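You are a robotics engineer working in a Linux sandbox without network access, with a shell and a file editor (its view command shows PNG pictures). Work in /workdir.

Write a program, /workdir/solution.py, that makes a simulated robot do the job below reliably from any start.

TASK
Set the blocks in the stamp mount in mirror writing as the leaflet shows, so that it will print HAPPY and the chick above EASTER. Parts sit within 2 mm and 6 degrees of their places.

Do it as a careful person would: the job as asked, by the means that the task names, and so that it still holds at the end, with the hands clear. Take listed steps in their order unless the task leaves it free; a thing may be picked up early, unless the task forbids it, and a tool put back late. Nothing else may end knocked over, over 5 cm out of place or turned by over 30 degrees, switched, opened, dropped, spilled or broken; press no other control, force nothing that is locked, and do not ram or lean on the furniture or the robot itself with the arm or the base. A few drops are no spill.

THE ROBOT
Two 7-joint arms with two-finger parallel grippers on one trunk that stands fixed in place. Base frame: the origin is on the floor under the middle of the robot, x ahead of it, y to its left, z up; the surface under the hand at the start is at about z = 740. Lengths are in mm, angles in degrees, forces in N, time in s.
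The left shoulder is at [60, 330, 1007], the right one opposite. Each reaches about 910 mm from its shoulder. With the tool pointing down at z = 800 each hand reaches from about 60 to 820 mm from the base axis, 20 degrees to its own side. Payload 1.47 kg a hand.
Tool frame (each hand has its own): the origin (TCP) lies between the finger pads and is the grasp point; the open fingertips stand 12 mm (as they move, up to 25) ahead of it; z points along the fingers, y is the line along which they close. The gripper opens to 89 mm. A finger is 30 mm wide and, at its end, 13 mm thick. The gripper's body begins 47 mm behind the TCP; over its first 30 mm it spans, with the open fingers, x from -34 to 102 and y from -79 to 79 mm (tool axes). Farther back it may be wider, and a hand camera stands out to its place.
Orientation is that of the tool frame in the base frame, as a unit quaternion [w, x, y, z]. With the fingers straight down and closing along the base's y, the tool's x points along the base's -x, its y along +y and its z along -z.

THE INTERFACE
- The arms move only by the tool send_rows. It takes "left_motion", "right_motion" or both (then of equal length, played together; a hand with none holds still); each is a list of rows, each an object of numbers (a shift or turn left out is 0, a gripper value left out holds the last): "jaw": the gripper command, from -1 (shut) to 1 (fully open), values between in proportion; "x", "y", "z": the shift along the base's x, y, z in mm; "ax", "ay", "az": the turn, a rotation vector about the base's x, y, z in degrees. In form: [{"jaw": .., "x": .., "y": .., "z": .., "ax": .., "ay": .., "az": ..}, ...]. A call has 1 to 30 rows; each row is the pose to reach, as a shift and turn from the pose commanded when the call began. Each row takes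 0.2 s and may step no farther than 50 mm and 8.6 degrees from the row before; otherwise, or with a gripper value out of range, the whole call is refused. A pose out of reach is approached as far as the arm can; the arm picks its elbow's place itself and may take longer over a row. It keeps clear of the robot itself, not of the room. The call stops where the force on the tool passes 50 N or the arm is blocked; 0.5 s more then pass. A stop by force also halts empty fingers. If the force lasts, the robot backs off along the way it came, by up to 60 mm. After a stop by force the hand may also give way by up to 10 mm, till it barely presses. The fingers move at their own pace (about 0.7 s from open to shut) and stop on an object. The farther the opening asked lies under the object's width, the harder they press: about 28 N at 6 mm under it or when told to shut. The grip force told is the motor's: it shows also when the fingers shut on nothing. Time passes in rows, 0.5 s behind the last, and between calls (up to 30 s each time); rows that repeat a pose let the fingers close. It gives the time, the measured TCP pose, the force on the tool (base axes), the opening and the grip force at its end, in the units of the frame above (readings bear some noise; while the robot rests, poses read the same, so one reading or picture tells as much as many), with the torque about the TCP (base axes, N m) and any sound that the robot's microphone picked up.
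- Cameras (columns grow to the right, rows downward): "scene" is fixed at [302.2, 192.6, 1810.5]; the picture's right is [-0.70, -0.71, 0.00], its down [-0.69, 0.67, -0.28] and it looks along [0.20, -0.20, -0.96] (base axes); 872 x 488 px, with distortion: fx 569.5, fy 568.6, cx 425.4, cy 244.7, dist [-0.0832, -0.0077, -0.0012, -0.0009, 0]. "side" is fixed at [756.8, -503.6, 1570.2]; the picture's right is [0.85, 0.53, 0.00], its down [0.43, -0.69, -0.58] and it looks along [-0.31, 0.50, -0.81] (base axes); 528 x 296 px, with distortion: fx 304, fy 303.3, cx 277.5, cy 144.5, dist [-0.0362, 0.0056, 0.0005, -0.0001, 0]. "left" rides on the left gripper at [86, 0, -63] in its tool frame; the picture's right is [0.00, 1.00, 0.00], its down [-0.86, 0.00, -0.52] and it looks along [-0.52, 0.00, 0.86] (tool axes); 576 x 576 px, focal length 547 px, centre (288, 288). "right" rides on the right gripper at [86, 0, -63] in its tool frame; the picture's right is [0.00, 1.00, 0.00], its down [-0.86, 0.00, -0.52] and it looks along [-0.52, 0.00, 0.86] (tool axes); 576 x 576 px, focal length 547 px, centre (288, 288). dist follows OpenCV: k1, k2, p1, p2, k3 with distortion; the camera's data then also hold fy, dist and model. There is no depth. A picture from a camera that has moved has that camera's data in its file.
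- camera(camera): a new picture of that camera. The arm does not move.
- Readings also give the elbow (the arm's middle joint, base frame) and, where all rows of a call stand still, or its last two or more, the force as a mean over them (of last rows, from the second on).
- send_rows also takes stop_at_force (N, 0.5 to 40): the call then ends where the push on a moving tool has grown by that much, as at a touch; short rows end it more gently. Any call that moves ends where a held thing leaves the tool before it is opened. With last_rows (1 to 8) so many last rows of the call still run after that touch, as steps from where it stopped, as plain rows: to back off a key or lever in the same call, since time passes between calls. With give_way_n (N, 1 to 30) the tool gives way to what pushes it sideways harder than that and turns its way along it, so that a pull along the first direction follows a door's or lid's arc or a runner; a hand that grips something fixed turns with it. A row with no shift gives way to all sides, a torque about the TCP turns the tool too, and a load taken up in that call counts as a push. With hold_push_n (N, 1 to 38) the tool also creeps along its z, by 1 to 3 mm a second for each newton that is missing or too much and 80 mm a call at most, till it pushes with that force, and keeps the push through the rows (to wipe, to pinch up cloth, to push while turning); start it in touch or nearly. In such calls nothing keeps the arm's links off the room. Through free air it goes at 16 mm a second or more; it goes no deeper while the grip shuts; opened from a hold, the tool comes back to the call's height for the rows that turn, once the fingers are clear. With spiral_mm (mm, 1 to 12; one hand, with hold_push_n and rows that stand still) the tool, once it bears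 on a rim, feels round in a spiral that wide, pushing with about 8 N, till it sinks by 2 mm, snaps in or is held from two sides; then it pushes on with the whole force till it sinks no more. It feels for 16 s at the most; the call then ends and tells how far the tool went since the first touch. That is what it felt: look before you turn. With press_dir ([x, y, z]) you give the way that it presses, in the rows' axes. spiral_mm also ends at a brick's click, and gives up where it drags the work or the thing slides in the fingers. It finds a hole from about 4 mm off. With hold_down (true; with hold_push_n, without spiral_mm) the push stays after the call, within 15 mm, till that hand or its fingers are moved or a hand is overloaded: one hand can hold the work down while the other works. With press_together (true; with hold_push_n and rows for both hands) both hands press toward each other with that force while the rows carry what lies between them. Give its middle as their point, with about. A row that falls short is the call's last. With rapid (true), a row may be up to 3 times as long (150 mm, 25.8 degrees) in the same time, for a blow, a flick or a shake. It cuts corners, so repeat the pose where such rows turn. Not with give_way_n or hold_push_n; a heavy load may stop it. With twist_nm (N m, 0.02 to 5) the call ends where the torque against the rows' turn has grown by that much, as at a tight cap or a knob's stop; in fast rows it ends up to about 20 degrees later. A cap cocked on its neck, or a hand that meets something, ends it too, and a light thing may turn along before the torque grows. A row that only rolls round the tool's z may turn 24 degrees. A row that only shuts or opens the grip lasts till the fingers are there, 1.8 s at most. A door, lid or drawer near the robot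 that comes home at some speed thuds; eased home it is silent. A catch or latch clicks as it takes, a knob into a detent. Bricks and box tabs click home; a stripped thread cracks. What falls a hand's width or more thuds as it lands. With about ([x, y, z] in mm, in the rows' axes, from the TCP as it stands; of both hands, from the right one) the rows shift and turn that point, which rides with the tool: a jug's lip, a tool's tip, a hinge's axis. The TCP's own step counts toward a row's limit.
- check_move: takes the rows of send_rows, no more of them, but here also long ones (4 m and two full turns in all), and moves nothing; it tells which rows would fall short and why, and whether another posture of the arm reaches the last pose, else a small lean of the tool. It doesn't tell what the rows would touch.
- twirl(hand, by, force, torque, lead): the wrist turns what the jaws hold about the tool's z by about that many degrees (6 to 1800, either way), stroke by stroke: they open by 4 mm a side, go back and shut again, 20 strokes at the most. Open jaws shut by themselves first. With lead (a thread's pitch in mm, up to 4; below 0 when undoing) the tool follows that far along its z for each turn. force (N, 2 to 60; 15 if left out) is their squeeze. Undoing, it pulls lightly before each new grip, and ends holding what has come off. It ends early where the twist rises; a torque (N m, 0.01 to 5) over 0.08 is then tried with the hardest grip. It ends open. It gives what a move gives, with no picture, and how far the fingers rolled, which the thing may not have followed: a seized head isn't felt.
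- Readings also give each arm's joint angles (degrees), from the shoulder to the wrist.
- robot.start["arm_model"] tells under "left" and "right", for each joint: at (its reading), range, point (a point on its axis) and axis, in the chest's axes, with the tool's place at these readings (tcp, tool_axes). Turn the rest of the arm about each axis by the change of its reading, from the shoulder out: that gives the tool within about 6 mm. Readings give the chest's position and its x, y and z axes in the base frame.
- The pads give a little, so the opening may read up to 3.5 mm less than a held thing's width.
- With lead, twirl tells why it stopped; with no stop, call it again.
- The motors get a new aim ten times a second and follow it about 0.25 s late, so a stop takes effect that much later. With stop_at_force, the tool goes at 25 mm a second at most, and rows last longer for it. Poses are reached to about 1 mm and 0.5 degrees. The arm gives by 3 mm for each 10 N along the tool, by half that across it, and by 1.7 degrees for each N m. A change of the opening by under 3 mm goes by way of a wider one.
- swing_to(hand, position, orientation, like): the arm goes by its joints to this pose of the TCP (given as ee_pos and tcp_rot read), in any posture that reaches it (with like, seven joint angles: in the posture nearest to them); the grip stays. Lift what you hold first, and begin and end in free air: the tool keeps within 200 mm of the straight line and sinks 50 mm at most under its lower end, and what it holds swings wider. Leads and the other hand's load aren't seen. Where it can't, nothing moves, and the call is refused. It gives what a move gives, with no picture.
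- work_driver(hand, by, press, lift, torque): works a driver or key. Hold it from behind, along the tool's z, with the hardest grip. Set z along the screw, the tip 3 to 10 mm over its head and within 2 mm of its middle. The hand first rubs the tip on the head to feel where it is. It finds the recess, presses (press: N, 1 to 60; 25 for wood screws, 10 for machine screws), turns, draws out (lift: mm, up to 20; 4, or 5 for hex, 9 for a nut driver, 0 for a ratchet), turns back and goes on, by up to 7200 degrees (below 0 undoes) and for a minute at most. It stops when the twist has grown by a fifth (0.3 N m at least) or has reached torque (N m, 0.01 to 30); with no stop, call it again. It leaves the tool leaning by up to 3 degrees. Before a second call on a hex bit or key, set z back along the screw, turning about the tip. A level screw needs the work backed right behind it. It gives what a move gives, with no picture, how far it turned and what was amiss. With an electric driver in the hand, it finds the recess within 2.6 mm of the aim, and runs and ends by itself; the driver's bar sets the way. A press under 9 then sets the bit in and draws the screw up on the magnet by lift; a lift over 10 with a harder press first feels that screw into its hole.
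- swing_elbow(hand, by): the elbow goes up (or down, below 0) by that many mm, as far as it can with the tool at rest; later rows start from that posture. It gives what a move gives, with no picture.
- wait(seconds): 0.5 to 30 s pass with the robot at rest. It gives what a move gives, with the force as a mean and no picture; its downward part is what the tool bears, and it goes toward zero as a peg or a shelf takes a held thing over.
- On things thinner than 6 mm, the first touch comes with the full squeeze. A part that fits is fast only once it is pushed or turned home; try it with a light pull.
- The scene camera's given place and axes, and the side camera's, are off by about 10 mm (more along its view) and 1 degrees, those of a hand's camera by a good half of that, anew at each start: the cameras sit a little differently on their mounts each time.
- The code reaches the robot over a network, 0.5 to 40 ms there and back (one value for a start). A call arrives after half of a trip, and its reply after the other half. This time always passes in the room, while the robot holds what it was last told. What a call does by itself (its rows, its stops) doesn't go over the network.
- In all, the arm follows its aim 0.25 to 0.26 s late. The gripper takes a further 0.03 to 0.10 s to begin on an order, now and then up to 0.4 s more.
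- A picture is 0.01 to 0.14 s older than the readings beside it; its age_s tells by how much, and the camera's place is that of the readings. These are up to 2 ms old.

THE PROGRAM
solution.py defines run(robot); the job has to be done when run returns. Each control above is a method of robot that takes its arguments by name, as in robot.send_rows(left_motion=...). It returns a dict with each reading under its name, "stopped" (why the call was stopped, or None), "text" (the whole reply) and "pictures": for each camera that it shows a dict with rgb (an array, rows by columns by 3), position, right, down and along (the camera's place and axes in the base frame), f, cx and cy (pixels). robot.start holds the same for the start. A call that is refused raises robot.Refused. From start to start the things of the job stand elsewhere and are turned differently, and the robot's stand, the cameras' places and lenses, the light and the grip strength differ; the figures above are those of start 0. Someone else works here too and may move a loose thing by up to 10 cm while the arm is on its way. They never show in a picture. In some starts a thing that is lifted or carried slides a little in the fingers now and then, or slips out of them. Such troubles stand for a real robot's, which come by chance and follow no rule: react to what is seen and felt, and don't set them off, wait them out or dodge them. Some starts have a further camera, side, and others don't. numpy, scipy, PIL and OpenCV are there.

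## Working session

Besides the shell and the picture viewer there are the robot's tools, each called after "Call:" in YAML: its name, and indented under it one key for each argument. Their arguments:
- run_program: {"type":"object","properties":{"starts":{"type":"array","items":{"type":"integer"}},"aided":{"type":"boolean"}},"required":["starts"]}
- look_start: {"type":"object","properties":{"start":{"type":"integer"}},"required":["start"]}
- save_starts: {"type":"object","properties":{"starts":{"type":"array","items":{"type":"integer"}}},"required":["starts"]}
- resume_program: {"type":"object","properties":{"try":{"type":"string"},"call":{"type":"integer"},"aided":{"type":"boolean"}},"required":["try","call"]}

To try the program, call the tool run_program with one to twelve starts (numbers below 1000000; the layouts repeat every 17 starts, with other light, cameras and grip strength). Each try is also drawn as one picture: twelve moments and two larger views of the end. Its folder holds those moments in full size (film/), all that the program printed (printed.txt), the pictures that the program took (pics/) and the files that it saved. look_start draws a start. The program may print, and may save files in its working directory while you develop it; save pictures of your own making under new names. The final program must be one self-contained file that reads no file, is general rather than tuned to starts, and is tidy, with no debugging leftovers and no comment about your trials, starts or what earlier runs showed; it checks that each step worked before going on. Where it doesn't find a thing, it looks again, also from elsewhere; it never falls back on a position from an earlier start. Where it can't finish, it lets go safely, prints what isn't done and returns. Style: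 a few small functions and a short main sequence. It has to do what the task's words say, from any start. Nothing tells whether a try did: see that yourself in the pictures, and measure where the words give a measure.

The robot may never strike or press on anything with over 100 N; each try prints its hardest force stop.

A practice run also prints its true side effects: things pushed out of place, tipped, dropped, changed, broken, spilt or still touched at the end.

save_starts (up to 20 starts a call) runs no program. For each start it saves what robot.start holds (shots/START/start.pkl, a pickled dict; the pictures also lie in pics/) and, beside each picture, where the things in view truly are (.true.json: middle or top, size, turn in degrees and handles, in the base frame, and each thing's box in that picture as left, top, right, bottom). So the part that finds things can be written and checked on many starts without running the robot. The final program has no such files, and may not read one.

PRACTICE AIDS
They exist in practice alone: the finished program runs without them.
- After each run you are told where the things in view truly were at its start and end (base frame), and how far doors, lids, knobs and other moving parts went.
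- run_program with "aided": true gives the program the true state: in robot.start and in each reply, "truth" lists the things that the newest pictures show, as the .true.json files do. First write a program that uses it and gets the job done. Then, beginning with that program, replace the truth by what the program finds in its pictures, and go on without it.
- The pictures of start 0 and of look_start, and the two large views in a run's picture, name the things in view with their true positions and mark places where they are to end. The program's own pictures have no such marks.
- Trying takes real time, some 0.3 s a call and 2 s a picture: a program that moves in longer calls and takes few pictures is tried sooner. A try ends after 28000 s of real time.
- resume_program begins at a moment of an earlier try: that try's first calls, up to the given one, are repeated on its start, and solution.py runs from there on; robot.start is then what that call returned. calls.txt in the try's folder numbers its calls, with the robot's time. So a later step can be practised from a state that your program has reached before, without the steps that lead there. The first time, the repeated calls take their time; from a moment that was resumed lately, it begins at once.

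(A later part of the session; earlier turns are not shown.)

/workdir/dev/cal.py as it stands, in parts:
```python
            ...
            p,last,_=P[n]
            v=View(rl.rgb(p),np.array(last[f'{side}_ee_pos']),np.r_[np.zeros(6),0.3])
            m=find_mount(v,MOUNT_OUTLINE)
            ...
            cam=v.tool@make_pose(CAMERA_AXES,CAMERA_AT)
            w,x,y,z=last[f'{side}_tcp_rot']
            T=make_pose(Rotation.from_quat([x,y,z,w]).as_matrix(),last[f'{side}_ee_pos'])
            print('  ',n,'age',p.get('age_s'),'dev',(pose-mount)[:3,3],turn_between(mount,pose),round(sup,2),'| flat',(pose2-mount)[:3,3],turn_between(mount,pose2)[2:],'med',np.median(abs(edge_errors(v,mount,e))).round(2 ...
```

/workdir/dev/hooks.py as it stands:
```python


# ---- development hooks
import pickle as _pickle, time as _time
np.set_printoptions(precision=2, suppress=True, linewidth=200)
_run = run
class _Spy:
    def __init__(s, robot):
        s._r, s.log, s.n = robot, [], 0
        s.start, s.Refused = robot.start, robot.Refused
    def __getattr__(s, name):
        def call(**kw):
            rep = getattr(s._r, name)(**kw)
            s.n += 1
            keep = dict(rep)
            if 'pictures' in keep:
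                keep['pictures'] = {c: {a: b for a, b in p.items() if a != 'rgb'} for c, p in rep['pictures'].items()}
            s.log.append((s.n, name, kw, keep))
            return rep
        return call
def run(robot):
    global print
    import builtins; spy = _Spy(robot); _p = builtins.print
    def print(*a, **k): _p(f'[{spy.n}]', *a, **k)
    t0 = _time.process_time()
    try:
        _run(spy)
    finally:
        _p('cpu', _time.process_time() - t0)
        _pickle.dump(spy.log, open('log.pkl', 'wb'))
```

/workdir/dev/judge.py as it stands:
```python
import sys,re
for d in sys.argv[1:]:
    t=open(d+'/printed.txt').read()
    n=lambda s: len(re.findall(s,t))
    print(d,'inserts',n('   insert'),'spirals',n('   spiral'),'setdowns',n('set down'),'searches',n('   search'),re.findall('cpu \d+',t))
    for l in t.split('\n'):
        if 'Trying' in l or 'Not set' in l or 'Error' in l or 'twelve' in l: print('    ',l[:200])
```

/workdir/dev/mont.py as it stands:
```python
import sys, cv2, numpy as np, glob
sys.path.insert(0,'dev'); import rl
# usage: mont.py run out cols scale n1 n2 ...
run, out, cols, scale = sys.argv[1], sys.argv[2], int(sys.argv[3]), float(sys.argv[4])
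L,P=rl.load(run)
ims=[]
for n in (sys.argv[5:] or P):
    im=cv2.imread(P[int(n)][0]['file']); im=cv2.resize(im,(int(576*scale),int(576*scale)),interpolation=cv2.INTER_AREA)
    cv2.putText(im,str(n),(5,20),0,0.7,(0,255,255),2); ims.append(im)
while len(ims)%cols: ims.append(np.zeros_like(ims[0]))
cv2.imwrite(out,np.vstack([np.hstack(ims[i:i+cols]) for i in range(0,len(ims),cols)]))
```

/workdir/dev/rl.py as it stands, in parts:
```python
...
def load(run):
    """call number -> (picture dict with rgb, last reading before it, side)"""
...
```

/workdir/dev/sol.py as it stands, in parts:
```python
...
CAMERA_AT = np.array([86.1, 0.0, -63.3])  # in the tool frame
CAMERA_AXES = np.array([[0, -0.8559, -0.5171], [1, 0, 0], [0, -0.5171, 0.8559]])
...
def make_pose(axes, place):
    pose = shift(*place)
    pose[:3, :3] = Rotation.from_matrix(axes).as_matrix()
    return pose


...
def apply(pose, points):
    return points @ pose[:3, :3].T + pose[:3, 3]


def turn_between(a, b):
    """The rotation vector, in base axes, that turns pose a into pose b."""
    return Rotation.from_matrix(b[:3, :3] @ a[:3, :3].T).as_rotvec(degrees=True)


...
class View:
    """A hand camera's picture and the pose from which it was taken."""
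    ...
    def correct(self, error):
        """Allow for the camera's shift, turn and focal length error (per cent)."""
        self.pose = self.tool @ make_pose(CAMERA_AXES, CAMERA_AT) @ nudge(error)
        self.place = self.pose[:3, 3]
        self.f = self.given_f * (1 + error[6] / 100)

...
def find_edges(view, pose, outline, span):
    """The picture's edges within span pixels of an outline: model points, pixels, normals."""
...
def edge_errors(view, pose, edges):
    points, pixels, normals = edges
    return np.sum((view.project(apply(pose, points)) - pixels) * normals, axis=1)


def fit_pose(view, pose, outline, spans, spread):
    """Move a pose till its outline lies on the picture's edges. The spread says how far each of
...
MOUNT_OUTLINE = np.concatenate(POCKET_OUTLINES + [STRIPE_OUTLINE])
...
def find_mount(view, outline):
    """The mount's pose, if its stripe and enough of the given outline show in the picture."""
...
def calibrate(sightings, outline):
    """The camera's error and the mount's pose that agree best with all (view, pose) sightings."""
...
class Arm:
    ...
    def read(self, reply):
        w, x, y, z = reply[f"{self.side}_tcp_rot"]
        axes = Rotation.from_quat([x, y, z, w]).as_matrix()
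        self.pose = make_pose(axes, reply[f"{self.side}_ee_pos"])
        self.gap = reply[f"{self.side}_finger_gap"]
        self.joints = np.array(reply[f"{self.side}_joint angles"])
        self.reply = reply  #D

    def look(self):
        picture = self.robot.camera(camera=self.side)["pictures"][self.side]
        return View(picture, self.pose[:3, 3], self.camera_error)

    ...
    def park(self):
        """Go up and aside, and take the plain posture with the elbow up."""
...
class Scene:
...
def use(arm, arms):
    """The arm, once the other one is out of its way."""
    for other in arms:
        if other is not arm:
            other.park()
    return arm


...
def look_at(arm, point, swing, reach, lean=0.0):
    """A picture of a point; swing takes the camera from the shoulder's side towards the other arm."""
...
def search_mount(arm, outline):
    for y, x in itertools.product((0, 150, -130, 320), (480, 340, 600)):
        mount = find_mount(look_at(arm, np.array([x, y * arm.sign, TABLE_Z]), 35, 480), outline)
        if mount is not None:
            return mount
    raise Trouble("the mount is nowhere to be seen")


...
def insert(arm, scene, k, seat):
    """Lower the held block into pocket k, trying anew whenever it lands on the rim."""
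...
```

```bash
cd /workdir && python3 - <<'E'
import sys; sys.path.insert(0,'dev'); import rl
L,P=rl.load('runs/008_start2')
for n,name,k,r in L[10:13]:
    print(n,name,list(r.keys()), r.get('t'))
    print(r['text'][:900])
    if 'pictures' in r: print(r['pictures'])
E
head -20 runs/008_start2/calls.txt | cut -c1-200
```

```text
11 send_rows ['stopped', 'text', 't', 'left_ee_pos', 'left_tcp_rot', 'left_ft_force', 'left_torque', 'left_finger_gap', 'left_gripper_force', 'left_joint angles', 'left_elbow', 'right_ee_pos', 'right_tcp_rot', 'right_ft_force', 'right_torque', 'right_finger_gap', 'right_gripper_force', 'right_joint angles', 'right_elbow', "right joints allow a turn about the tool's z of", 'chest position', 'chest axes', 'pictures'] 19.4
t: 19.4
left_ee_pos: [310.1, 449.7, 980.0]
left_tcp_rot: [0.001, 0.765, -0.644, 0.001]
left_ft_force: [-0.3, -0.4, -0.1]
left_torque: [0.03, 0.02, -0.01]
left_finger_gap: 88.9
left_gripper_force: 0.1
left_joint angles: [-20.3, -40.1, -4.4, 149.0, -2.9, 71.0, -102.9]
left_elbow: [-82.4, 281.4, 1264.9]
right_ee_pos: [345.1, -9.5, 939.3]
right_tcp_rot: [0.123, 0.352, 0.927, -0.044]
right_ft_force: [-0.3, 0.1, -0.3]
right_torque: [0.02, 0.04, 0.0]
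right_finger_gap: 89.1
right_gripper_force: 0.0
right_joint angles: [27.6, -5.5, 27.1, 127.8, -14.5, 59.2, -76.2]
right_elbow: [68.6, -295.3, 1304.2]
right joints allow a turn about the tool's z of: [250.0, -100.0]
chest position: [0.2, -0.2, 1007.0]
chest axes: [[1.0, 0.0, -0.0002], [0.0, 1.0, 0.0001], [0.0002, -0.0001, 1.0]]
{}
12 camera ['stopped', 'text', 'taken', 'pictures'] None
taken
{'right': {'position': array([270.6,  56. , 978.3]), 'right': array([0.6636, 0.748 , 0.0035]), 'down': array([ 0.5169, -0.4619,  0.7208]), 'along': array([ 0.5408, -0.4766, -0.6931]), 'f': 547.1, 'cx': 288.0, 'cy': 288.0, 'age_s': 0.127}}
13 send_rows ['stopped', 'text', 't', 'left_ee_pos', 'left_tcp_rot', 'left_ft_force', 'left_torque', 'left_finger_gap', 'left_gripper_force', 'left_joint angles', 'left_elbow', 'right_ee_pos', 'right_tcp_rot', 'right_ft_force', 'right_torque', 'right_finger_gap', 'right_gripper_force', 'right_joint angles', 'right_elbow', "right joints allow a turn about the tool's z of", 'chest position', 'chest axes', 'pictures'] 22.5
t: 22.5
left_ee_pos: [310.0, 449.9, 979.9]
left_tcp_rot: [0.001, 0.765, -0.644, 0.001]
left_ft_force: [0.3, 0.4, -0.2]
left_torque: [0.01, 0.0, -0.01]
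left_finger_gap: 88.9
left_gripper_force: 0.1
left_joint angles: [-20.3, -40.1, -4.4, 149.0, -2.9, 71.0, -102.9]
left_elbow: [-82.4, 281.4, 1264.9]
right_ee_pos: [471.3, -47.6, 917.0]
right_tcp_rot: [-0.002, 0.846, 0.534, 0.0]
right_ft_force: [-0.2, 0.1, 0.3]
right_torque: [-0.02, 0.02, -0.01]
right_finger_gap: 89.1
right_gripper_force: 0.0
right_joint angles: [18.4, 8.8, 16.7, 115.2, -2.8, 56.4, -28.0]
right_elbow: [145.6, -285.6, 1290.9]
right joints allow a turn about the tool's z of: [200.0, -150.0]
chest position: [0.1, 0.0, 1007.0]
chest axes: [[1.0, 0.0, -0.0001], [0.0, 1.0, -0.0001], [0.0001, 0.0001, 1.0]]
{}
1 2.5 s send_rows
2 4.3 s swing_to
3 7.9 s send_rows
4 9.2 s swing_to
5 12.9 s send_rows
6 12.9 s camera
7 14.1 s send_rows
8 14.1 s camera
9 17.2 s send_rows
10 17.2 s camera
11 19.4 s send_rows
12 19.4 s camera
13 22.5 s send_rows
14 22.5 s camera
15 25.2 s send_rows
16 25.2 s camera
17 30.7 s send_rows
18 31.8 s send_rows
19 31.8 s camera
20 33.4 s send_rows
```

```bash
cd /workdir && cat src/[a-z]_*.py > dev/sol.py && cat > dev/exp_cal.py <<'E'

def run(robot):
    arms, scene = [Arm(robot, "right"), Arm(robot, "left")], Scene()
    for arm in arms:
        arm.park()
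    scene.mount = search_mount(arms[0], MOUNT_OUTLINE)
    for arm in arms:
        use(arm, arms)
        for swing, lean, dx, dy, reach in ((40, 0, 0, 0, 360), (90, 22, 35, 0, 240), (90, -15, -35, 0, 280),
                                      (150, 0, 0, 0, 230), (215, 0, 0, 0, 230), (40, 0, 0, 90, 330), (40, 0, 0, -90, 330),
                                      (180, 0, 0, 60, 240), (180, 0, 0, -60, 240), (180, 20, 0, 0, 200), (180, -15, 0, 0, 220)):
            look_at(arm, apply(scene.mount, np.array([dx, dy, 0.0])), swing, reach, lean)
            a = arm.pose
            arm.read(robot.wait(seconds=0.5))
            b = arm.pose
            arm.look()
            arm.read(robot.wait(seconds=0.5))
            print(arm.side, (b - a)[:3, 3], turn_between(a, b), (arm.pose - b)[:3, 3], turn_between(b, arm.pose))
E
cat dev/sol.py dev/exp_cal.py dev/hooks.py > solution.py
```

```text
(no output)
```

Call:
run_program:
  starts: [2,3]
  aided: true

```text
start 2: the program ran to its end; ended at 125 s after 120 calls; force stops 0; side effects: none; picture: runs/009_start2/film.png
truly, at the start (base frame, mm): letter block middle [358.0, -166.0, 764.0], turned 2.0 degrees; letter block middle [564.0, 218.0, 764.0], turned -7.0 degrees; letter block middle [519.0, -365.0, 764.0], turned -59.0 degrees; letter block middle [631.0, 37.0, 764.0], turned 168.0 degrees; letter block middle [542.0, -104.0, 764.0], turned 128.0 degrees; chick picture block middle [502.0, 262.0, 764.0], turned 66.0 degrees; letter block middle [552.0, -281.0, 764.0], turned -90.0 degrees; letter block middle [421.0, 63.0, 764.0], turned -88.0 degrees; letter block middle [328.0, -368.0, 764.0], turned 9.0 degrees; letter block middle [470.0, 73.0, 764.0], turned -100.0 degrees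; letter block middle [601.0, -342.0, 764.0], turned -70.0 degrees; letter block middle [610.0, -93.0, 764.0], turned -82.0 degrees; stamp mount middle [450.0, -75.0, 767.0], turned -90.0 degrees; stamp parts board middle [480.0, -75.0, 748.0], turned -90.0 degrees
truly, at the end (base frame, mm): letter block middle [358.0, -166.0, 764.0], turned 2.0 degrees; letter block middle [564.0, 218.0, 764.0], turned -7.0 degrees; letter block middle [519.0, -365.0, 764.0], turned -59.0 degrees; letter block middle [631.0, 37.0, 764.0], turned 168.0 degrees; letter block middle [542.0, -104.0, 764.0], turned 128.0 degrees; chick picture block middle [502.0, 262.0, 764.0], turned 66.0 degrees; letter block middle [552.0, -281.0, 764.0], turned -90.0 degrees; letter block middle [421.0, 63.0, 764.0], turned -88.0 degrees; letter block middle [328.0, -368.0, 764.0], turned 9.0 degrees; letter block middle [470.0, 73.0, 764.0], turned -100.0 degrees; letter block middle [601.0, -342.0, 764.0], turned -70.0 degrees; letter block middle [610.0, -93.0, 764.0], turned -82.0 degrees; stamp mount middle [450.0, -75.0, 767.0], turned -90.0 degrees; stamp parts board middle [480.0, -75.0, 748.0], turned -90.0 degrees; stamp leaflet middle [799.0, 7.0, 873.0], turned -97.0 degrees; blue t-shirt middle [411.0, -788.0, 763.0]
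[11] right [-0.2  0.2 -0.1] [0. 0. 0.] [0. 0. 0.] [0. 0. 0.]
[16] right [-0.3 -0.1 -0.4] [-0.05 -0.13  0.14] [ 0.   0.  -0.1] [0. 0. 0.]
[21] right [-0.1  0.4  0. ] [0.03 0.11 0.1 ] [0.  0.  0.1] [0. 0. 0.]
[26] right [ 0.2  0.1 -0.1] [-0.1  -0.06  0.16] [0. 0. 0.] [0. 0. 0.]
[31] right [ 0.1 -0.2 -0.2] [-0.11  0.    0.23] [0.  0.  0.1] [0. 0. 0.]
[37] right [-0.1  0.1  0.3] [ 0.01 -0.11 -0.  ] [0. 0. 0.] [0. 0. 0.]
[42] right [ 0.   0.6 -0.3] [0.01 0.11 0.11] [-0.1 -0.1  0. ] [0. 0. 0.]
[47] right [-0.6 -0.2 -0.2] [0.11 0.04 0.25] [0. 0. 0.] [0. 0. 0.]
[52] right [ 0.6  0.4 -0.1] [-0.14  0.09  0.14] [0. 0. 0.] [0. 0. 0.]
[57] right [0.2 0.3 0.2] [0. 0. 0.] [0. 0. 0.] [0. 0. 0.]
[62] right [-0.3  0.6  0. ] [ 0.11  0.03 -0.01] [0. 0. 0.] [0. 0. 0.]
[69] left [ 0.4  0.4 -0.1] [-0.11  0.01 -0.  ] [ 0.  -0.1  0. ] [0. 0. 0.]
[74] left [-0.4 -0.2 -0.1] [ 0.1   0.05 -0.02] [0. 0. 0.] [0. 0. 0.]
[79] left [0.1 0.  0. ] [0. 0. 0.] [0. 0. 0.] [0. 0. 0.]
[84] left [-0.5  0.   0.2] [ 0.02 -0.16 -0.25] [0. 0. 0.] [0. 0. 0.]
[89] left [-0.1 -0.1  0.2] [-0.01 -0.11 -0.11] [ 0.   0.  -0.1] [0. 0. 0.]
[95] left [ 0.  -0.2  0. ] [-0.   -0.    0.11] [0.  0.  0.1] [0. 0. 0.]
[100] left [-0.2  0.2 -0.8] [-0.02 -0.11 -0.  ] [ 0.   0.  -0.1] [0. 0. 0.]
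[105] left [0.  0.1 0.1] [-0.15 -0.07 -0.15] [0.1 0.  0. ] [0. 0. 0.]
[110] left [ 0.4 -0.8 -0.7] [-0.1   0.05  0.15] [0.  0.  0.1] [-0.   -0.   -0.15]
[115] left [ 0.1 -0.3 -0.3] [0.19 0.16 0.  ] [0.  0.1 0. ] [0. 0. 0.]
[120] left [-0.5  0.7 -1.4] [0.24 0.27 0.  ] [-0.1  0.  -0.1] [0. 0. 0.]
cpu 2.4746632549999994

start 3: the program ran to its end; ended at 128 s after 120 calls; force stops 0; side effects: none; picture: runs/009_start3/film.png
truly, at the start (base frame, mm): letter block middle [572.0, 137.0, 764.0], turned -127.0 degrees; letter block middle [351.0, 300.0, 764.0], turned -171.0 degrees; letter block middle [454.0, -206.0, 764.0], turned -74.0 degrees; letter block middle [554.0, 360.0, 764.0], turned 73.0 degrees; letter block middle [264.0, 62.0, 764.0], turned 129.0 degrees; chick picture block middle [361.0, 397.0, 764.0], turned -1.0 degrees; letter block middle [379.0, -226.0, 764.0], turned -175.0 degrees; letter block middle [291.0, 241.0, 764.0], turned -44.0 degrees; letter block middle [261.0, -57.0, 764.0], turned -50.0 degrees; letter block middle [473.0, 410.0, 764.0], turned -105.0 degrees; letter block middle [249.0, -1.0, 760.0], turned -133.0 degrees; letter block middle [243.0, 353.0, 756.0], turned -180.0 degrees; stamp mount middle [400.0, 75.0, 767.0], turned -90.0 degrees; stamp parts board middle [430.0, 75.0, 748.0], turned -90.0 degrees
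truly, at the end (base frame, mm): letter block middle [572.0, 137.0, 764.0], turned -127.0 degrees; letter block middle [351.0, 300.0, 764.0], turned -171.0 degrees; letter block middle [454.0, -206.0, 764.0], turned -74.0 degrees; letter block middle [554.0, 360.0, 764.0], turned 73.0 degrees; letter block middle [264.0, 62.0, 764.0], turned 129.0 degrees; chick picture block middle [361.0, 397.0, 764.0], turned -1.0 degrees; letter block middle [379.0, -226.0, 764.0], turned -175.0 degrees; letter block middle [291.0, 241.0, 764.0], turned -44.0 degrees; letter block middle [261.0, -57.0, 764.0], turned -50.0 degrees; letter block middle [473.0, 410.0, 764.0], turned -105.0 degrees; letter block middle [249.0, -1.0, 760.0], turned -133.0 degrees; letter block middle [243.0, 353.0, 756.0], turned -180.0 degrees; stamp mount middle [400.0, 75.0, 767.0], turned -90.0 degrees; stamp parts board middle [430.0, 75.0, 748.0], turned -90.0 degrees; blue t-shirt middle [361.0, -638.0, 763.0]; stamp leaflet middle [767.0, 121.0, 873.0], turned -93.0 degrees
[11] right [ 0.  -0.7  0. ] [0.11 0.02 0.  ] [0. 0. 0.] [0. 0. 0.]
[16] right [-0.3 -0.1  0. ] [ 0.01 -0.03  0.15] [ 0.   0.  -0.1] [0. 0. 0.]
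[21] right [0.3 0.  0.1] [ 0.04  0.11 -0.11] [0. 0. 0.] [0. 0. 0.]
[26] right [0.1 0.  0.7] [-0.01 -0.16  0.16] [0. 0. 0.] [0. 0. 0.]
[31] right [-0.1  0.1  0. ] [ 0.13 -0.1   0.11] [0. 0. 0.] [0. 0. 0.]
[37] right [-0.1  0.1  0.1] [-0.   -0.   -0.11] [0. 0. 0.] [0. 0. 0.]
[42] right [-0.1 -0.2  0.5] [-0.24  0.1  -0.  ] [0. 0. 0.] [0. 0. 0.]
[47] right [-0.2 -0.1  0.8] [0. 0. 0.] [ 0.   0.  -0.1] [0. 0. 0.]
[52] right [ 0.1  0.4 -0.2] [-0.26  0.02 -0.  ] [-0.1  0.   0.1] [0. 0. 0.]
[57] right [-0.3 -0.4 -0.4] [0. 0. 0.] [ 0.  -0.1 -0.1] [0. 0. 0.]
[62] right [ 0.   0.1 -0.1] [0. 0. 0.] [ 0.  -0.1 -0.1] [0. 0. 0.]
[69] left [-0.9  0.1  0.2] [-0.01 -0.23 -0.11] [0. 0. 0.] [0. 0. 0.]
[74] left [-0.4 -0.1  0.1] [-0.01 -0.03 -0.15] [0. 0. 0.] [0. 0. 0.]
[79] left [0.3 0.  0.1] [-0.08  0.21  0.12] [0. 0. 0.] [0. 0. 0.]
[84] left [-0.4  0.1 -0.1] [0. 0. 0.] [0. 0. 0.] [0. 0. 0.]
[89] left [-0.4  0.   0. ] [ 0.   -0.11 -0.11] [0.  0.1 0. ] [-0.    0.11 -0.  ]
[95] left [ 0.   0.1 -0.2] [0.   0.   0.11] [0. 0. 0.] [0. 0. 0.]
[100] left [-0.3  0.4 -0.9] [ 0.11 -0.01  0.11] [0. 0. 0.] [0. 0. 0.]
[105] left [0.  0.1 0. ] [-0.03 -0.11 -0.22] [0. 0. 0.] [0. 0. 0.]
[110] left [0.  0.4 0. ] [-0.11  0.04  0.11] [ 0.  -0.1 -0.1] [ 0.   -0.   -0.11]
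[115] left [ 0.3 -0.4  0. ] [ 0.04  0.11 -0.01] [-0.1  0.   0. ] [0. 0. 0.]
[120] left [-0.6  0.4  0. ] [-0.14 -0.07  0.01] [0. 0. 0.] [0. 0. 0.]
cpu 2.445910241
```

```bash
cd /workdir && cat > dev/cal2.py <<'E'
import sys; sys.path.insert(0,'dev'); import rl, numpy as np
from sol import *
np.set_printoptions(precision=2, suppress=True, linewidth=200)
for run in sys.argv[1:]:
    L,P=rl.load(run)
    for side in ('right','left'):
      allv=[n for n in P if P[n][2]==side][-22:]
      for name,ns in (('moving5',allv[0:10:2]),('settled5',allv[1:10:2]),('moving11',allv[0::2]),('settled11',allv[1::2])):
        S=[]
        for n in ns:
            p,last,_=P[n]
            v=View(rl.rgb(p),np.array(last[f'{side}_ee_pos']),np.r_[np.zeros(6),0.3])
            m=find_mount(v,MOUNT_OUTLINE)
            if m is not None: S.append((v,m,n,p,last))
        err,mount,mis=calibrate([s[:2] for s in S],MOUNT_OUTLINE)
        print(run,side,name,len(S),err,mount[:3,3],turn_between(np.eye(4),mount),round(mis,2))
        if name!='settled11': continue
        for v,m,n,p,last in S:
            v.correct(err)
            pose,sup=fit_pose(v,mount,lambda *_:MOUNT_OUTLINE,(3,2,1.5),[10,10,10,3,3,3])
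            e=find_edges(v,mount,MOUNT_OUTLINE,3)
            pose2,sup2=fit_pose(v,mount,lambda *_:MOUNT_OUTLINE,(3,2,1.5),[10,10,10,.01,.01,3])
            cam=v.tool@make_pose(CAMERA_AXES,CAMERA_AT)
            w,x,y,z=last[f'{side}_tcp_rot']
            T=make_pose(Rotation.from_quat([x,y,z,w]).as_matrix(),last[f'{side}_ee_pos'])
            print('     ',n,'| flat',(pose2-mount)[:3,3],turn_between(mount,pose2)[2:],'med',np.median(abs(edge_errors(v,mount,e))).round(2),'campos diff',cam[:3,3]-p['position'],turn_between(T,v.tool))
E
python3 dev/cal2.py runs/009_start2 runs/009_start3
```

```text
runs/009_start2 right moving5 5 [ 4.01  0.17 -1.55  0.57 -0.04 -0.43 -1.03] [450.67 -75.23 787.46] [0.2  0.25 0.3 ] 0.37
runs/009_start2 right settled5 5 [ 4.69 -2.28 -2.87  0.16 -0.16 -0.07  0.01] [450.89 -75.14 786.13] [-0.04  0.27 -0.13] 0.19
runs/009_start2 right moving11 8 [ 3.3  -1.36  0.82  0.35  0.12 -0.37 -1.76] [450.7  -75.18 786.36] [-0.01  0.36  0.23] 0.57
runs/009_start2 right settled11 8 [ 4.44 -2.15 -3.42  0.2  -0.1  -0.19  0.27] [450.88 -75.13 785.97] [-0.    0.25  0.01] 0.23
      10 | flat [ 0.12  0.1  -0.45] [0.05] med 0.23 campos diff [ 0.12  0.46 -0.01] [-0.09  0.04 -0.05]
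      15 | flat [ 0.04 -0.08  0.15] [0.01] med 0.16 campos diff [ 0.07  0.15 -0.09] [-0.06  0.06 -0.1 ]
      20 | flat [ 0.21 -0.03 -0.11] [0.03] med 0.24 campos diff [0.44 0.51 0.04] [-0.01  0.08 -0.1 ]
      25 | flat [-0.09  0.04 -0.04] [-0.01] med 0.25 campos diff [ 0.11  0.23 -0.12] [-0.09  0.01 -0.05]
      30 | flat [-0.01 -0.05  0.02] [-0.01] med 0.18 campos diff [-0.15  0.28 -0.13] [-0.02 -0.01 -0.08]
      46 | flat [-0.25 -0.11 -0.2 ] [-0.02] med 0.3 campos diff [ 0.05  0.42 -0.03] [-0.1  -0.01 -0.12]
      56 | flat [ 0.08 -0.06 -0.11] [0.02] med 0.29 campos diff [ 0.07  0.26 -0.41] [ 0.01 -0.03 -0.04]
      61 | flat [-0.05  0.16 -0.02] [-0.04] med 0.23 campos diff [-0.01  0.2  -0.19] [-0.04  0.    0.01]
runs/009_start2 left moving5 4 [-2.38 -1.74  7.55  0.4   1.65 -1.39 -0.89] [450.79 -74.27 777.2 ] [-0.32  0.12  2.46] 0.31
runs/009_start2 left settled5 4 [ 4.56  0.22 -1.59 -0.16  0.12  0.46  0.1 ] [451.11 -74.93 785.59] [-0.08  0.19  0.17] 0.1
runs/009_start2 left moving11 8 [ 2.3   1.01 -1.14  0.1   0.74 -0.66  0.27] [450.2  -74.84 785.01] [-0.27 -0.13  1.44] 0.75
runs/009_start2 left settled11 8 [ 4.66 -0.16 -1.01 -0.24  0.1   0.68 -0.17] [451.04 -75.   785.69] [-0.06  0.24 -0.05] 0.18
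      68 | flat [-0.09  0.1   0.42] [-0.03] med 0.11 campos diff [-0.49  0.48  0.26] [-0.1   0.02 -0.03]
      78 | flat [-0.19 -0.12  0.2 ] [-0.01] med 0.13 campos diff [-1.03  0.56  0.34] [-0.07  0.   -0.05]
      83 | flat [ 0.08 -0.01  0.  ] [0.03] med 0.14 campos diff [-0.66  0.54 -0.03] [-0.02  0.07  0.04]
      88 | flat [ 0.14  0.04 -0.05] [-0.04] med 0.23 campos diff [-0.68  0.51  0.01] [-0.05  0.06 -0.06]
      99 | flat [-0.12 -0.06  0.11] [-0.] med 0.13 campos diff [-0.58  0.57 -0.12] [-0.09  0.08 -0.02]
      109 | flat [-0.04  0.02 -0.11] [0.01] med 0.12 campos diff [-0.81  0.48  0.3 ] [-0.04  0.01 -0.12]
      114 | flat [-0.21 -0.13  0.09] [-0.04] med 0.5 campos diff [-1.06  0.42  0.01] [-0.12  0.07 -0.07]
      119 | flat [0.11 0.28 0.06] [0.03] med 0.31 campos diff [-0.78  0.67  0.58] [-0.01 -0.05 -0.03]
runs/009_start3 right moving5 5 [  1.89 -10.03   2.17  -0.65  -0.22   0.19  -0.04] [401.04  75.   786.68] [ 0.07  0.09 -0.27] 0.13
runs/009_start3 right settled5 5 [ 1.79 -9.92  2.99 -0.59 -0.2   0.16 -0.26] [401.03  75.04 786.31] [ 0.07  0.1  -0.24] 0.12
runs/009_start3 right moving11 8 [  1.82 -10.7    2.74  -0.68  -0.19  -0.06   0.13] [400.96  75.05 785.7 ] [ 0.07  0.18 -0.03] 0.25
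runs/009_start3 right settled11 8 [  1.84 -10.38   2.68  -0.64  -0.2   -0.08   0.  ] [401.01  75.06 785.99] [ 0.06  0.13 -0.  ] 0.16
      10 | flat [ 0.17 -0.02 -0.1 ] [0.05] med 0.11 campos diff [-0.22  0.29  0.  ] [-0.04 -0.03 -0.03]
      15 | flat [-0.01 -0.03  0.1 ] [0.01] med 0.12 campos diff [-0.41 -0.18  0.19] [ 0.04 -0.04 -0.03]
      20 | flat [0.15 0.09 0.02] [0.] med 0.18 campos diff [-0.17 -0.09  0.26] [-0.02  0.01  0.08]
      25 | flat [ 0.02  0.1  -0.01] [-0.02] med 0.15 campos diff [-0.35  0.09  0.03] [ 0.08 -0.01  0.04]
      30 | flat [-0.06 -0.14 -0.23] [0.01] med 0.23 campos diff [-0.31 -0.05 -0.05] [-0.01  0.01  0.02]
      36 | flat [-0.23  0.03  0.33] [-0.] med 0.12 campos diff [-0.23  0.02  0.26] [0.03 0.01 0.05]
      56 | flat [-0.16 -0.   -0.21] [0.03] med 0.2 campos diff [-0.53  0.1  -0.02] [ 0.07 -0.01  0.05]
      61 | flat [-0.    0.    0.04] [-0.05] med 0.13 campos diff [-0.21 -0.01  0.28] [-0.   -0.04  0.03]
runs/009_start3 left moving5 5 [ 4.38 -3.63  4.83  0.16  0.2   0.1  -0.4 ] [400.84  75.21 786.07] [ 0.06  0.19 -0.05] 0.29
runs/009_start3 left settled5 5 [ 4.14 -3.83  4.08  0.15  0.24  0.18 -0.08] [401.02  75.08 785.93] [ 0.08  0.18 -0.12] 0.28
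runs/009_start3 left moving11 9 [ 4.09 -3.42  5.02  0.22  0.26  0.05 -0.51] [400.83  75.16 785.98] [0.05 0.18 0.02] 0.31
runs/009_start3 left settled11 9 [ 4.21 -3.83  3.36  0.14  0.21  0.1   0.21] [401.07  75.08 786.  ] [ 0.07  0.17 -0.04] 0.32
      68 | flat [ 0.27 -0.11 -0.47] [0.] med 0.32 campos diff [-0.68 -0.53  0.11] [ 0.05 -0.    0.05]
      73 | flat [ 0.   -0.07 -0.13] [-0.] med 0.26 campos diff [-0.52 -0.51 -0.08] [0.04 0.03 0.07]
      78 | flat [ 0.22  0.15 -0.33] [0.] med 0.29 campos diff [-0.7  -0.27  0.1 ] [ 0.04 -0.05  0.02]
      83 | flat [-0.09  0.07 -0.06] [0.01] med 0.32 campos diff [-0.71 -0.15  0.15] [ 0.09 -0.1  -0.04]
      88 | flat [-0.03  0.07 -0.05] [-0.01] med 0.25 campos diff [-0.78 -0.37  0.27] [ 0.06 -0.01 -0.02]
      99 | flat [ 0.26  0.27 -0.39] [0.02] med 0.39 campos diff [-0.79 -0.48  0.12] [ 0.02 -0.05  0.01]
      109 | flat [-0.12  0.06 -0.17] [-0.01] med 0.35 campos diff [-1.02 -0.29  0.32] [-0.01 -0.07 -0.02]
      114 | flat [-0.08 -0.07 -0.21] [0.] med 0.39 campos diff [-0.76 -0.21 -0.1 ] [ 0.09 -0.    0.14]
      119 | flat [ 0.08 -0.02  0.01] [-0.03] med 0.29 campos diff [-0.46 -0.25  0.37] [0.07 0.04 0.06]
```

```bash
cd /workdir && grep -v "free\|hold \[\|mount \[\|insert\|grip" runs/008_start3/printed.txt | cut -c1-180 | head -70; echo ----; grep -v "free\|hold \[\|mount \[\|insert\|grip" runs/008_start6/printed.txt | cut -c1-180 | head -70
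```

```text
[16] calibrated right [ 2.34 -9.99  3.03 -0.55 -0.28  0.15 -0.13] [401.1   75.07 785.73] [ 0.07  0.08 -0.25] 0.13 5
[33] calibrated left [ 4.39 -4.26  5.61  0.18  0.21  0.19 -0.37] [400.94  74.94 785.07] [ 0.04  0.16 -0.14] 0.3 5
[38] leaflet [775.85 120.51 857.12] missing []
[45] Trying again, as H is not where it was.
[48]    search [572.48 137.26 772.07] 90 []
[51] H 0 left [571.73 137.19 762.07] -128 0 cost 0.7 0.0 direct True [-11.9  25.3  37.8 112.3 -33.1  48.  -83.1]
[68] A 1 left [351.05 299.84 762.07] -171 0 cost 0.8 0.4 direct True [-20.7 -27.6  28.  160.1  17.7  46.2   1.2]
[85] P 2 left [554.15 360.38 762.07] 72 0 cost 0.7 0.4 direct True [-55.4  21.8  55.6 119.4 -23.4  50.3  86.8]
[105] P 3 right [ 454.74 -206.49  762.07] -74 0 cost 1.0 0.4 direct True [  0.   -1.   17.7 137.9   0.6  43.3 -89.1]
[108] Trying again, as P is not between the fingers.
[114]    search [ 454.74 -206.49  772.07] 90 []
[117] P 3 right [ 525.22 -141.37  762.07] -68 0 cost 1.2 0.4 direct True [  4.5  14.8  18.7 118.5  -6.7  47.9 -84.8]
[128]    spiral [ -1.41  -2.58 -14.64] tool [-2.58 -1.41] stopped in row 4 (right hand): it sank and bears again, or is held from two sides; the commanded pose is now the measured 
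[137] Trying again, as Y is not where it was.
[140]    search [263.37  62.38 772.07] 90 []
[142] Trying again, as Y is not where it was.
[145]    search [263.58  61.18 772.07] 90 []
[148] Trying again, as Y is not where it was.
[151]    search [263.64  61.43 772.07] 90 []
[153] Trying again, as Y is not where it was.
[156]    search [263.58  61.2  772.07] 90 []
[158] Trying again, as Y is not where it was.
[161]    search [263.48  61.26 772.07] 90 []
[163] Trying again, as Y is not where it was.
[166]    search [263.52  61.04 772.07] 90 []
[169] Trying again, as Y is not where it was.
[172]    search [263.4   61.1  772.07] 90 []
[174] Trying again, as Y is not where it was.
[177]    search [263.39  61.4  772.07] 90 []
[179] Trying again, as Y is not where it was.
[182]    search [263.46  61.37 772.07] 90 []
[184] Trying again, as Y is not where it was.
[187]    search [263.16  61.3  772.07] 90 []
[190] * 5 left [360.69 396.08 762.07] -1 0 cost 0.2 0.0 direct True [-38.8 -24.1  27.3 158.   15.7  44.7 -26.4]
[201]    spiral [  2.     1.96 -15.37] tool [-1.98 -1.89] None
[211] E 6 right [ 379.14 -227.43  762.07] -176 0 cost 0.5 0.0 direct True [-24.6 -20.8  43.6 152.3  20.3  45.2  -1.5]
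[231] A 7 left [292.32 239.96 762.07] -44 0 cost 1.0 0.4 direct True [ -8.6 -44.3  33.2 168.2  28.   54.3 -44.1]
[251] Trying again, as S is not where it was.
[255]    search [260.11 -58.01 772.07] 90 []
[258] Trying again, as S is not where it was.
[262]    search [262.75 -57.7  772.07] 90 []
[265] Trying again, as S is not where it was.
[269]    search [262.37 -57.77 772.07] 90 []
[272] S 8 right [261.29 -57.13 762.07] 130 0 cost 1.3 0.4 direct True [-25.1 -57.6  73.4 147.3  58.7  71.4  58.4]
[295] T 9 left [474.68 409.1  762.07] -106 0 cost 0.6 0.4 direct True [ -38.1    0.7   27.   135.7   -0.4   43.7 -116.7]
[309] Trying again, as there is no room to take hold of E.
[309] Trying again, as there is no room to take hold of E.
[309] Trying again, as there is no room to take hold of E.
[309] Trying again, as there is no room to take hold of E.
[309] Trying again, as there is no room to take hold of E.
[309] Trying again, as there is no room to take hold of E.
[309] Trying again, as there is no room to take hold of E.
[309] Trying again, as there is no room to take hold of E.
[309] Trying again, as there is no room to take hold of E.
[309] Trying again, as there is no room to take hold of E.
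[312] R 11 left [243.36 352.82 754.07] -179 0 cost 0.3 0.0 direct True [-28.7 -63.7  27.7 178.3  27.5  65.5 -28. ]
[330]    check [0, 1, 2, 3, 5, 6, 7, 8, 9, 11]
[332] Not set: Y (pocket 5), E (pocket 11)
cpu 146.621339531
----
[16] calibrated right [-2.62 -2.93 -0.71  0.59 -0.92  0.2  -0.28] [400.74 -74.9  786.48] [ 0.06  0.29 -0.25] 0.24 4
[33] calibrated left [ 1.68 -3.28  0.33 -0.09  0.28 -0.12 -0.33] [400.62 -74.91 785.65] [ 0.04  0.28 -0.07] 0.2 5
[38] leaflet [ 751.77 -118.77  856.95] missing []
[43] H 0 right [ 535.62 -151.06  762.65] -143 0 cost 0.7 0.0 direct True [ -6.9  17.   29.1 116.8 -11.   48.9  -8.8]
[60]    search [ 425.5  -139.6   772.65] 90 []
[65] A 1 left [534.06 263.25 762.65] 91 0 cost 0.9 0.4 direct True [-32.4  13.4  42.  123.4 -12.5  47.3 108.6]
[77]    spiral [ -0.34   2.62 -16.38] tool [-2.83  0.27] stopped in row 4 (left hand): it sank and bears again, or is held from two sides; the commanded pose is now the measured on
[87] P 2 right [ 531.74 -247.2   762.65] -134 0 cost 1.0 0.4 direct True [-11.3  11.7  21.9 122.8  -5.8  46.7 -29.7]
[107] Trying again, as P is not where it was.
[112]    search [240.91 110.58 772.65] 90 []
[115] Trying again, as P is not where it was.
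[120]    search [241.86 110.58 772.65] 90 []
[123] Trying again, as P is not where it was.
[128]    search [241.57 110.53 772.65] 90 []
[131] Trying again, as P is not where it was.
[135]    search [241.69 110.44 772.65] 90 []
[138] Trying again, as P is not where it was.
[143]    search [241.44 110.46 772.65] 90 []
[146] Trying again, as P is not where it was.
[151]    search [241.42 110.58 772.65] 90 []
[154] Trying again, as P is not where it was.
[159]    search [241.49 110.24 772.65] 90 []
[162] Trying again, as P is not where it was.
[167]    search [241.51 110.48 772.65] 90 []
[170] Trying again, as P is not where it was.
[175]    search [241.76 110.43 772.65] 90 []
[178] Trying again, as P is not where it was.
[182]    search [241.74 110.36 772.65] 90 []
[186] Y 4 right [ 382.61 -199.58  762.65] -63 0 cost 1.0 0.4 direct True [-42.5 -29.6  64.2 148.8  35.1  50.7  57. ]
[206] * 5 left [348.87  76.84 762.65] 24 0 cost 1.3 0.4 direct True [-36.1 -29.   76.5 142.4  37.4  51.5  36.4]
[227] E 6 right [563.7  -28.53 762.65] -92 0 cost 0.9 0.0 direct True [  0.3  34.5  37.7  95.6 -23.9  58.3 136.9]
[246] A 7 left [273.96  57.39 762.65] -138 0 cost 1.3 0.4 direct True [ 16.  -16.8  36.1 150.7  14.1  43.8 -97.2]
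[257]    spiral [ -3.84   3.15 -15.99] tool [-3.16  3.68] stopped in row 4 (left hand): it sank and bears again, or is held from two sides; the commanded pose is now the measured o
[266] Trying again, as H is not where it was.
[269] A 7 right [ 371.24 -112.6   787.65] -90 0 cost 1.2 0.4 direct True [-18.2 -16.5  52.5 142.3  17.3  49.1 112.2]
[287] S 8 right [243.81 -78.52 758.77] 106 26 cost 1.3 0.4 direct True [ 83.1 -37.7 -21.6 174.  -54.1  38.1   0.5]
[299]    spiral [ -0.91  -0.7  -15.44] tool [0.69 0.84] stopped in row 4 (right hand): it sank and bears again, or is held from two sides; the commanded pose is now the measured on
[309] T 9 left [540.5   43.99 762.65] 4 0 cost 1.4 0.4 direct True [  0.3  27.9  35.  104.1 -19.6  54.   47.7]
[329] E 10 right [ 588.79 -168.62  762.65] -1 0 cost 1.1 0.4 direct True [ -6.1  24.   26.  106.5 -12.9  52.4  27. ]
[345] R 11 right [ 272.31 -176.66  762.65] -175 0 cost 1.1 0.4 direct True [ 26.4 -31.9   9.6 164.8   6.9  47.1  25.3]
[364]    check [0, 1, 2, 4, 5, 6, 7, 8, 9, 10, 11]
[366] Not set: P (pocket 4)
cpu 74.075909042
```

```bash
cd /workdir && python3 dev/mont.py runs/008_start3 v/m1.png 4 0.75 45 137 140 251 && python3 dev/mont.py runs/008_start6 v/m2.png 4 0.75 107 112 266 269 && python3 -c "
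import cv2,numpy as np
cv2.imwrite('v/m.png',np.vstack([cv2.imread('v/m1.png'),cv2.imread('v/m2.png')]))"; sed -n '/\[2[4-8][0-9]\]/p' runs/008_start6/printed.txt | cut -c1-200
```

```text
[246] A 7 left [273.96  57.39 762.65] -138 0 cost 1.3 0.4 direct True [ 16.  -16.8  36.1 150.7  14.1  43.8 -97.2]
[249]    grip 27.0 [-0.59  0.4   0.55]
[252]    free [ 1.46  0.42 29.19] [-1.35  0.42  0.54] [-0.11  0.72  0.19] 0.82
[252]    hold [ 1.86  0.39 28.65] slid [-0.96  0.39  0.  ] [0.   0.   0.08] 0.82 0.91
[252]    mount [-0.13  0.55  0.  ] 0.87 [-0.   -0.    0.06]
[254]    free [ 1.42  0.42 29.22] [-0.44  0.03  0.57] [-0.1   0.68  0.2 ] 0.76
[254]    hold [ 1.82  0.42 28.65] slid [-0.04  0.03  0.  ] [-0.   0.   0.1] 0.76 0.9
[254]    mount [-0.05  0.23 -0.  ] 0.78 [-0.   -0.    0.04]
[256]    insert [ 0.06  0.55 -0.29] [ 0.26 -0.15 -4.49] tool [ 0.15 -0.3 ]
[257]    spiral [ -3.84   3.15 -15.99] tool [-3.16  3.68] stopped in row 4 (left hand): it sank and bears again, or is held from two sides; the commanded pose is now the measured one
[266] Trying again, as H is not where it was.
[269] A 7 right [ 371.24 -112.6   787.65] -90 0 cost 1.2 0.4 direct True [-18.2 -16.5  52.5 142.3  17.3  49.1 112.2]
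[272]    grip 26.9 [0.44 0.   0.25]
[275]    free [ 2.71  0.14 28.59] [-0.3   0.14  0.23] [-0.08  0.32  0.31] 0.83
[275]    hold [ 2.87  0.08 28.36] slid [-0.14  0.08 -0.  ] [0.   0.   0.29] 0.83 0.91
[275]    mount [-2.94  2.47  0.02] 0.84 [-0.  -0.  -0.3]
[277]    free [ 2.22  0.2  28.88] [-0.65  0.12  0.52] [-0.35 -0.19  0.05] 0.8
[277]    hold [ 2.84  0.09 28.36] slid [-0.03  0.02  0.  ] [ 0.   -0.    0.06] 0.8 0.91
[277]    mount [ 0.32  0.19 -0.  ] 0.88 [ 0.   -0.   -0.03]
[279]    insert [ 0.66 -0.16 -0.  ] [ -0.04   0.24 -15.  ] tool [-0.23 -0.07]
[287] S 8 right [243.81 -78.52 758.77] 106 26 cost 1.3 0.4 direct True [ 83.1 -37.7 -21.6 174.  -54.1  38.1   0.5]
```

View /workdir/v/m.png

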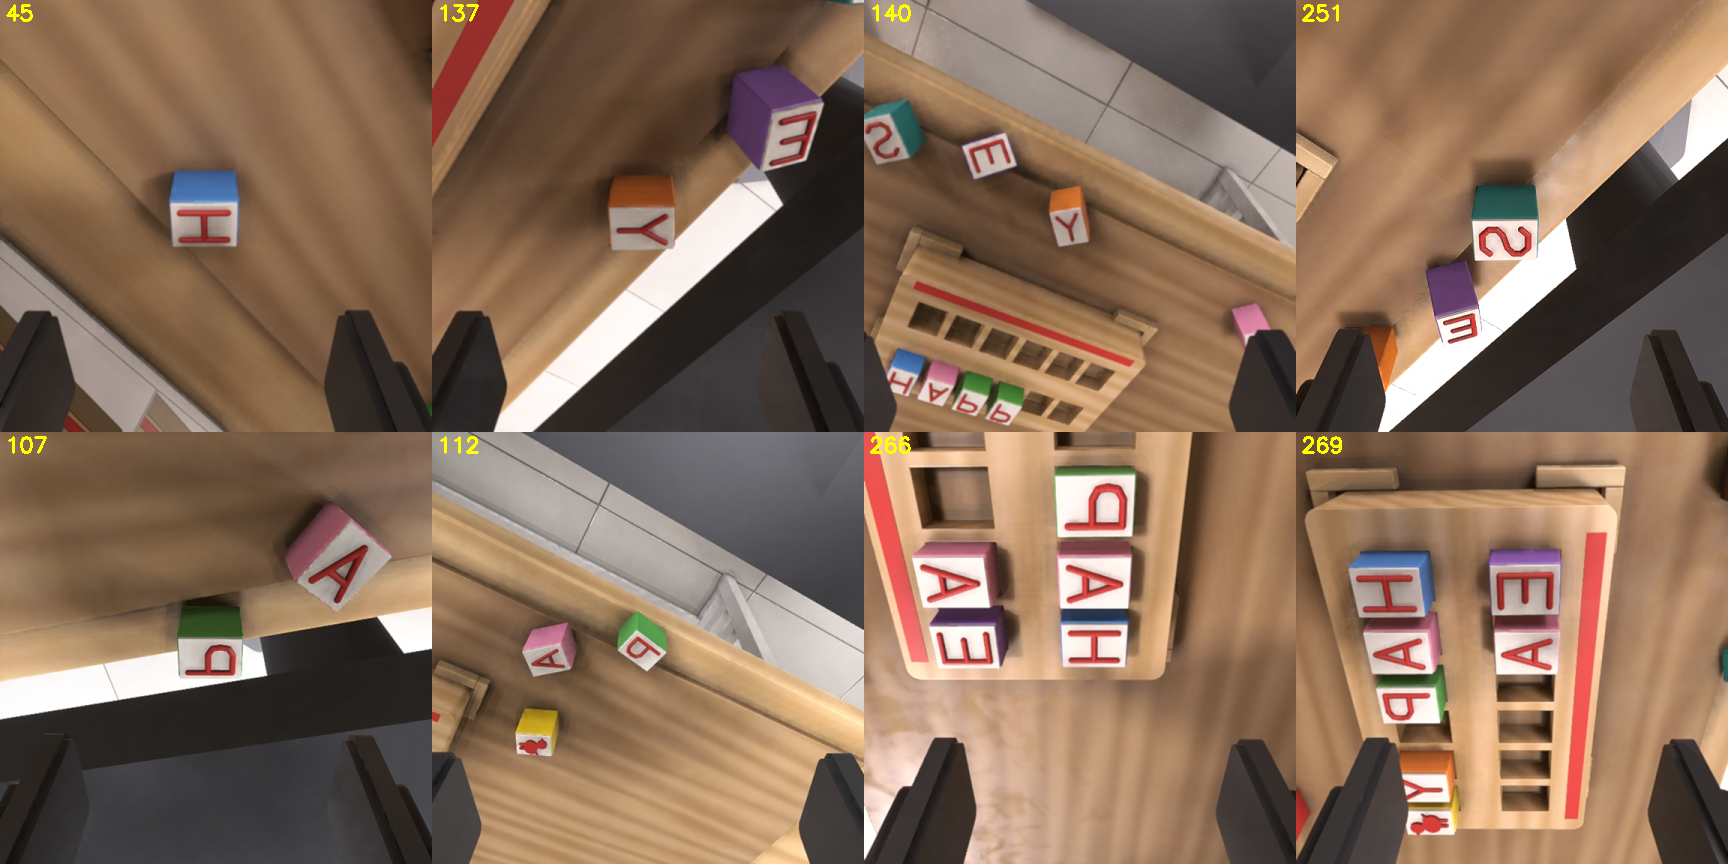

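```bash
cd /workdir && python3 dev/judge.py runs/007* runs/008_start[1456] | grep -v "P is not where"; grep -c "slipped" runs/00[5-8]*/printed.txt; python3 - <<'E'
import sys; sys.path.insert(0,'dev'); import rl, numpy as np, glob
for run in sorted(glob.glob('runs/00[5-8]*')):
    try: L,P=rl.load(run)
    except Exception as e: print(run,e); continue
    for i,(n,name,k,r) in enumerate(L):
        if name=='send_rows' and r['stopped'] and 'spiral_mm' not in k and 'stop_at_force' not in k:
            side='left' if 'left_motion' in k else 'right'
            # time of last grip
            j=i
            while j>0 and not (L[j][1]=='send_rows' and any('jaw' in row for row in L[j][2].get(side+'_motion',[])) ): j-=1
            print(run,n,side,r['stopped'][:110],r[side+'_ee_pos'],'since grip',round(r['t']-L[j][3]['t'],1),L[j][3][side+'_ee_pos'], 'gap',r[side+'_finger_gap'])
E
```

```text
runs/007_start0 inserts 35 spirals 0 setdowns 0 searches 3 ['cpu 58']
     [117] Trying again, as P slipped out of the fingers.
     [127] Trying again, as P is not between the fingers.
     [351] Trying again, as R slipped out of the fingers.
     [382] All twelve blocks are set.
runs/008_start1 inserts 12 spirals 0 setdowns 0 searches 1 ['cpu 49']
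     [256] Trying again, as R slipped out of the fingers.
     [281] All twelve blocks are set.
runs/008_start4 inserts 12 spirals 2 setdowns 0 searches 2 ['cpu 48']
     [177] Trying again, as A slipped out of the fingers.
     [241] Trying again, as E slipped out of the fingers.
     [289] All twelve blocks are set.
runs/008_start5 inserts 12 spirals 2 setdowns 0 searches 0 ['cpu 54']
     [269] All twelve blocks are set.
runs/008_start6 inserts 12 spirals 3 setdowns 0 searches 11 ['cpu 74']
     [266] Trying again, as H is not where it was.
     [366] Not set: P (pocket 4)
runs/005_start0/printed.txt:0
runs/006_start0/printed.txt:0
runs/007_start0/printed.txt:2
runs/008_start1/printed.txt:1
runs/008_start2/printed.txt:0
runs/008_start3/printed.txt:0
runs/008_start4/printed.txt:2
runs/008_start5/printed.txt:0
runs/008_start6/printed.txt:0
runs/005_start0 140 right stopped in row 10 (right hand): the held thing left the tool; the commanded pose is now the measured one [590.5, -197.6, 857.5] since grip 3.5 [664.6, -298.0, 793.6] gap 18.9
runs/005_start0 248 left stopped in row 2 (left hand): the held thing left the tool; the commanded pose is now the measured one [691.7, 220.1, 857.0] since grip 2.2 [690.7, 218.1, 790.2] gap 19.3
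runs/006_start0 [Errno 2] No such file or directory: 'runs/006_start0/log.pkl'
runs/007_start0 117 left stopped in row 9 (left hand): the held thing left the tool; the commanded pose is now the measured one [426.6, 26.0, 858.9] since grip 3.3 [381.4, 17.0, 789.7] gap 19.1
runs/007_start0 351 left stopped in row 10 (left hand): the held thing left the tool; the commanded pose is now the measured one [535.9, 130.3, 860.1] since grip 3.7 [688.3, 217.1, 791.7] gap 18.9
runs/008_start1 256 left stopped in row 12 (left hand): the held thing left the tool; the commanded pose is now the measured one [453.0, 235.0, 859.8] since grip 4.0 [438.9, 292.5, 790.8] gap 19.1
runs/008_start4 177 left stopped in row 4 (left hand): the held thing left the tool; the commanded pose is now the measured one [522.3, 40.5, 860.5] since grip 2.3 [558.7, 69.2, 790.9] gap 18.4
runs/008_start4 241 right stopped in row 10 (right hand): the held thing left the tool; the commanded pose is now the measured one [484.3, -50.2, 860.2] since grip 3.7 [571.8, -106.9, 791.5] gap 18.6/workdir/dev/judge.py:5: SyntaxWarning: invalid escape sequence '\d'
  print(d,'inserts',n('   insert'),'spirals',n('   spiral'),'setdowns',n('set down'),'searches',n('   search'),re.findall('cpu \d+',t))
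```

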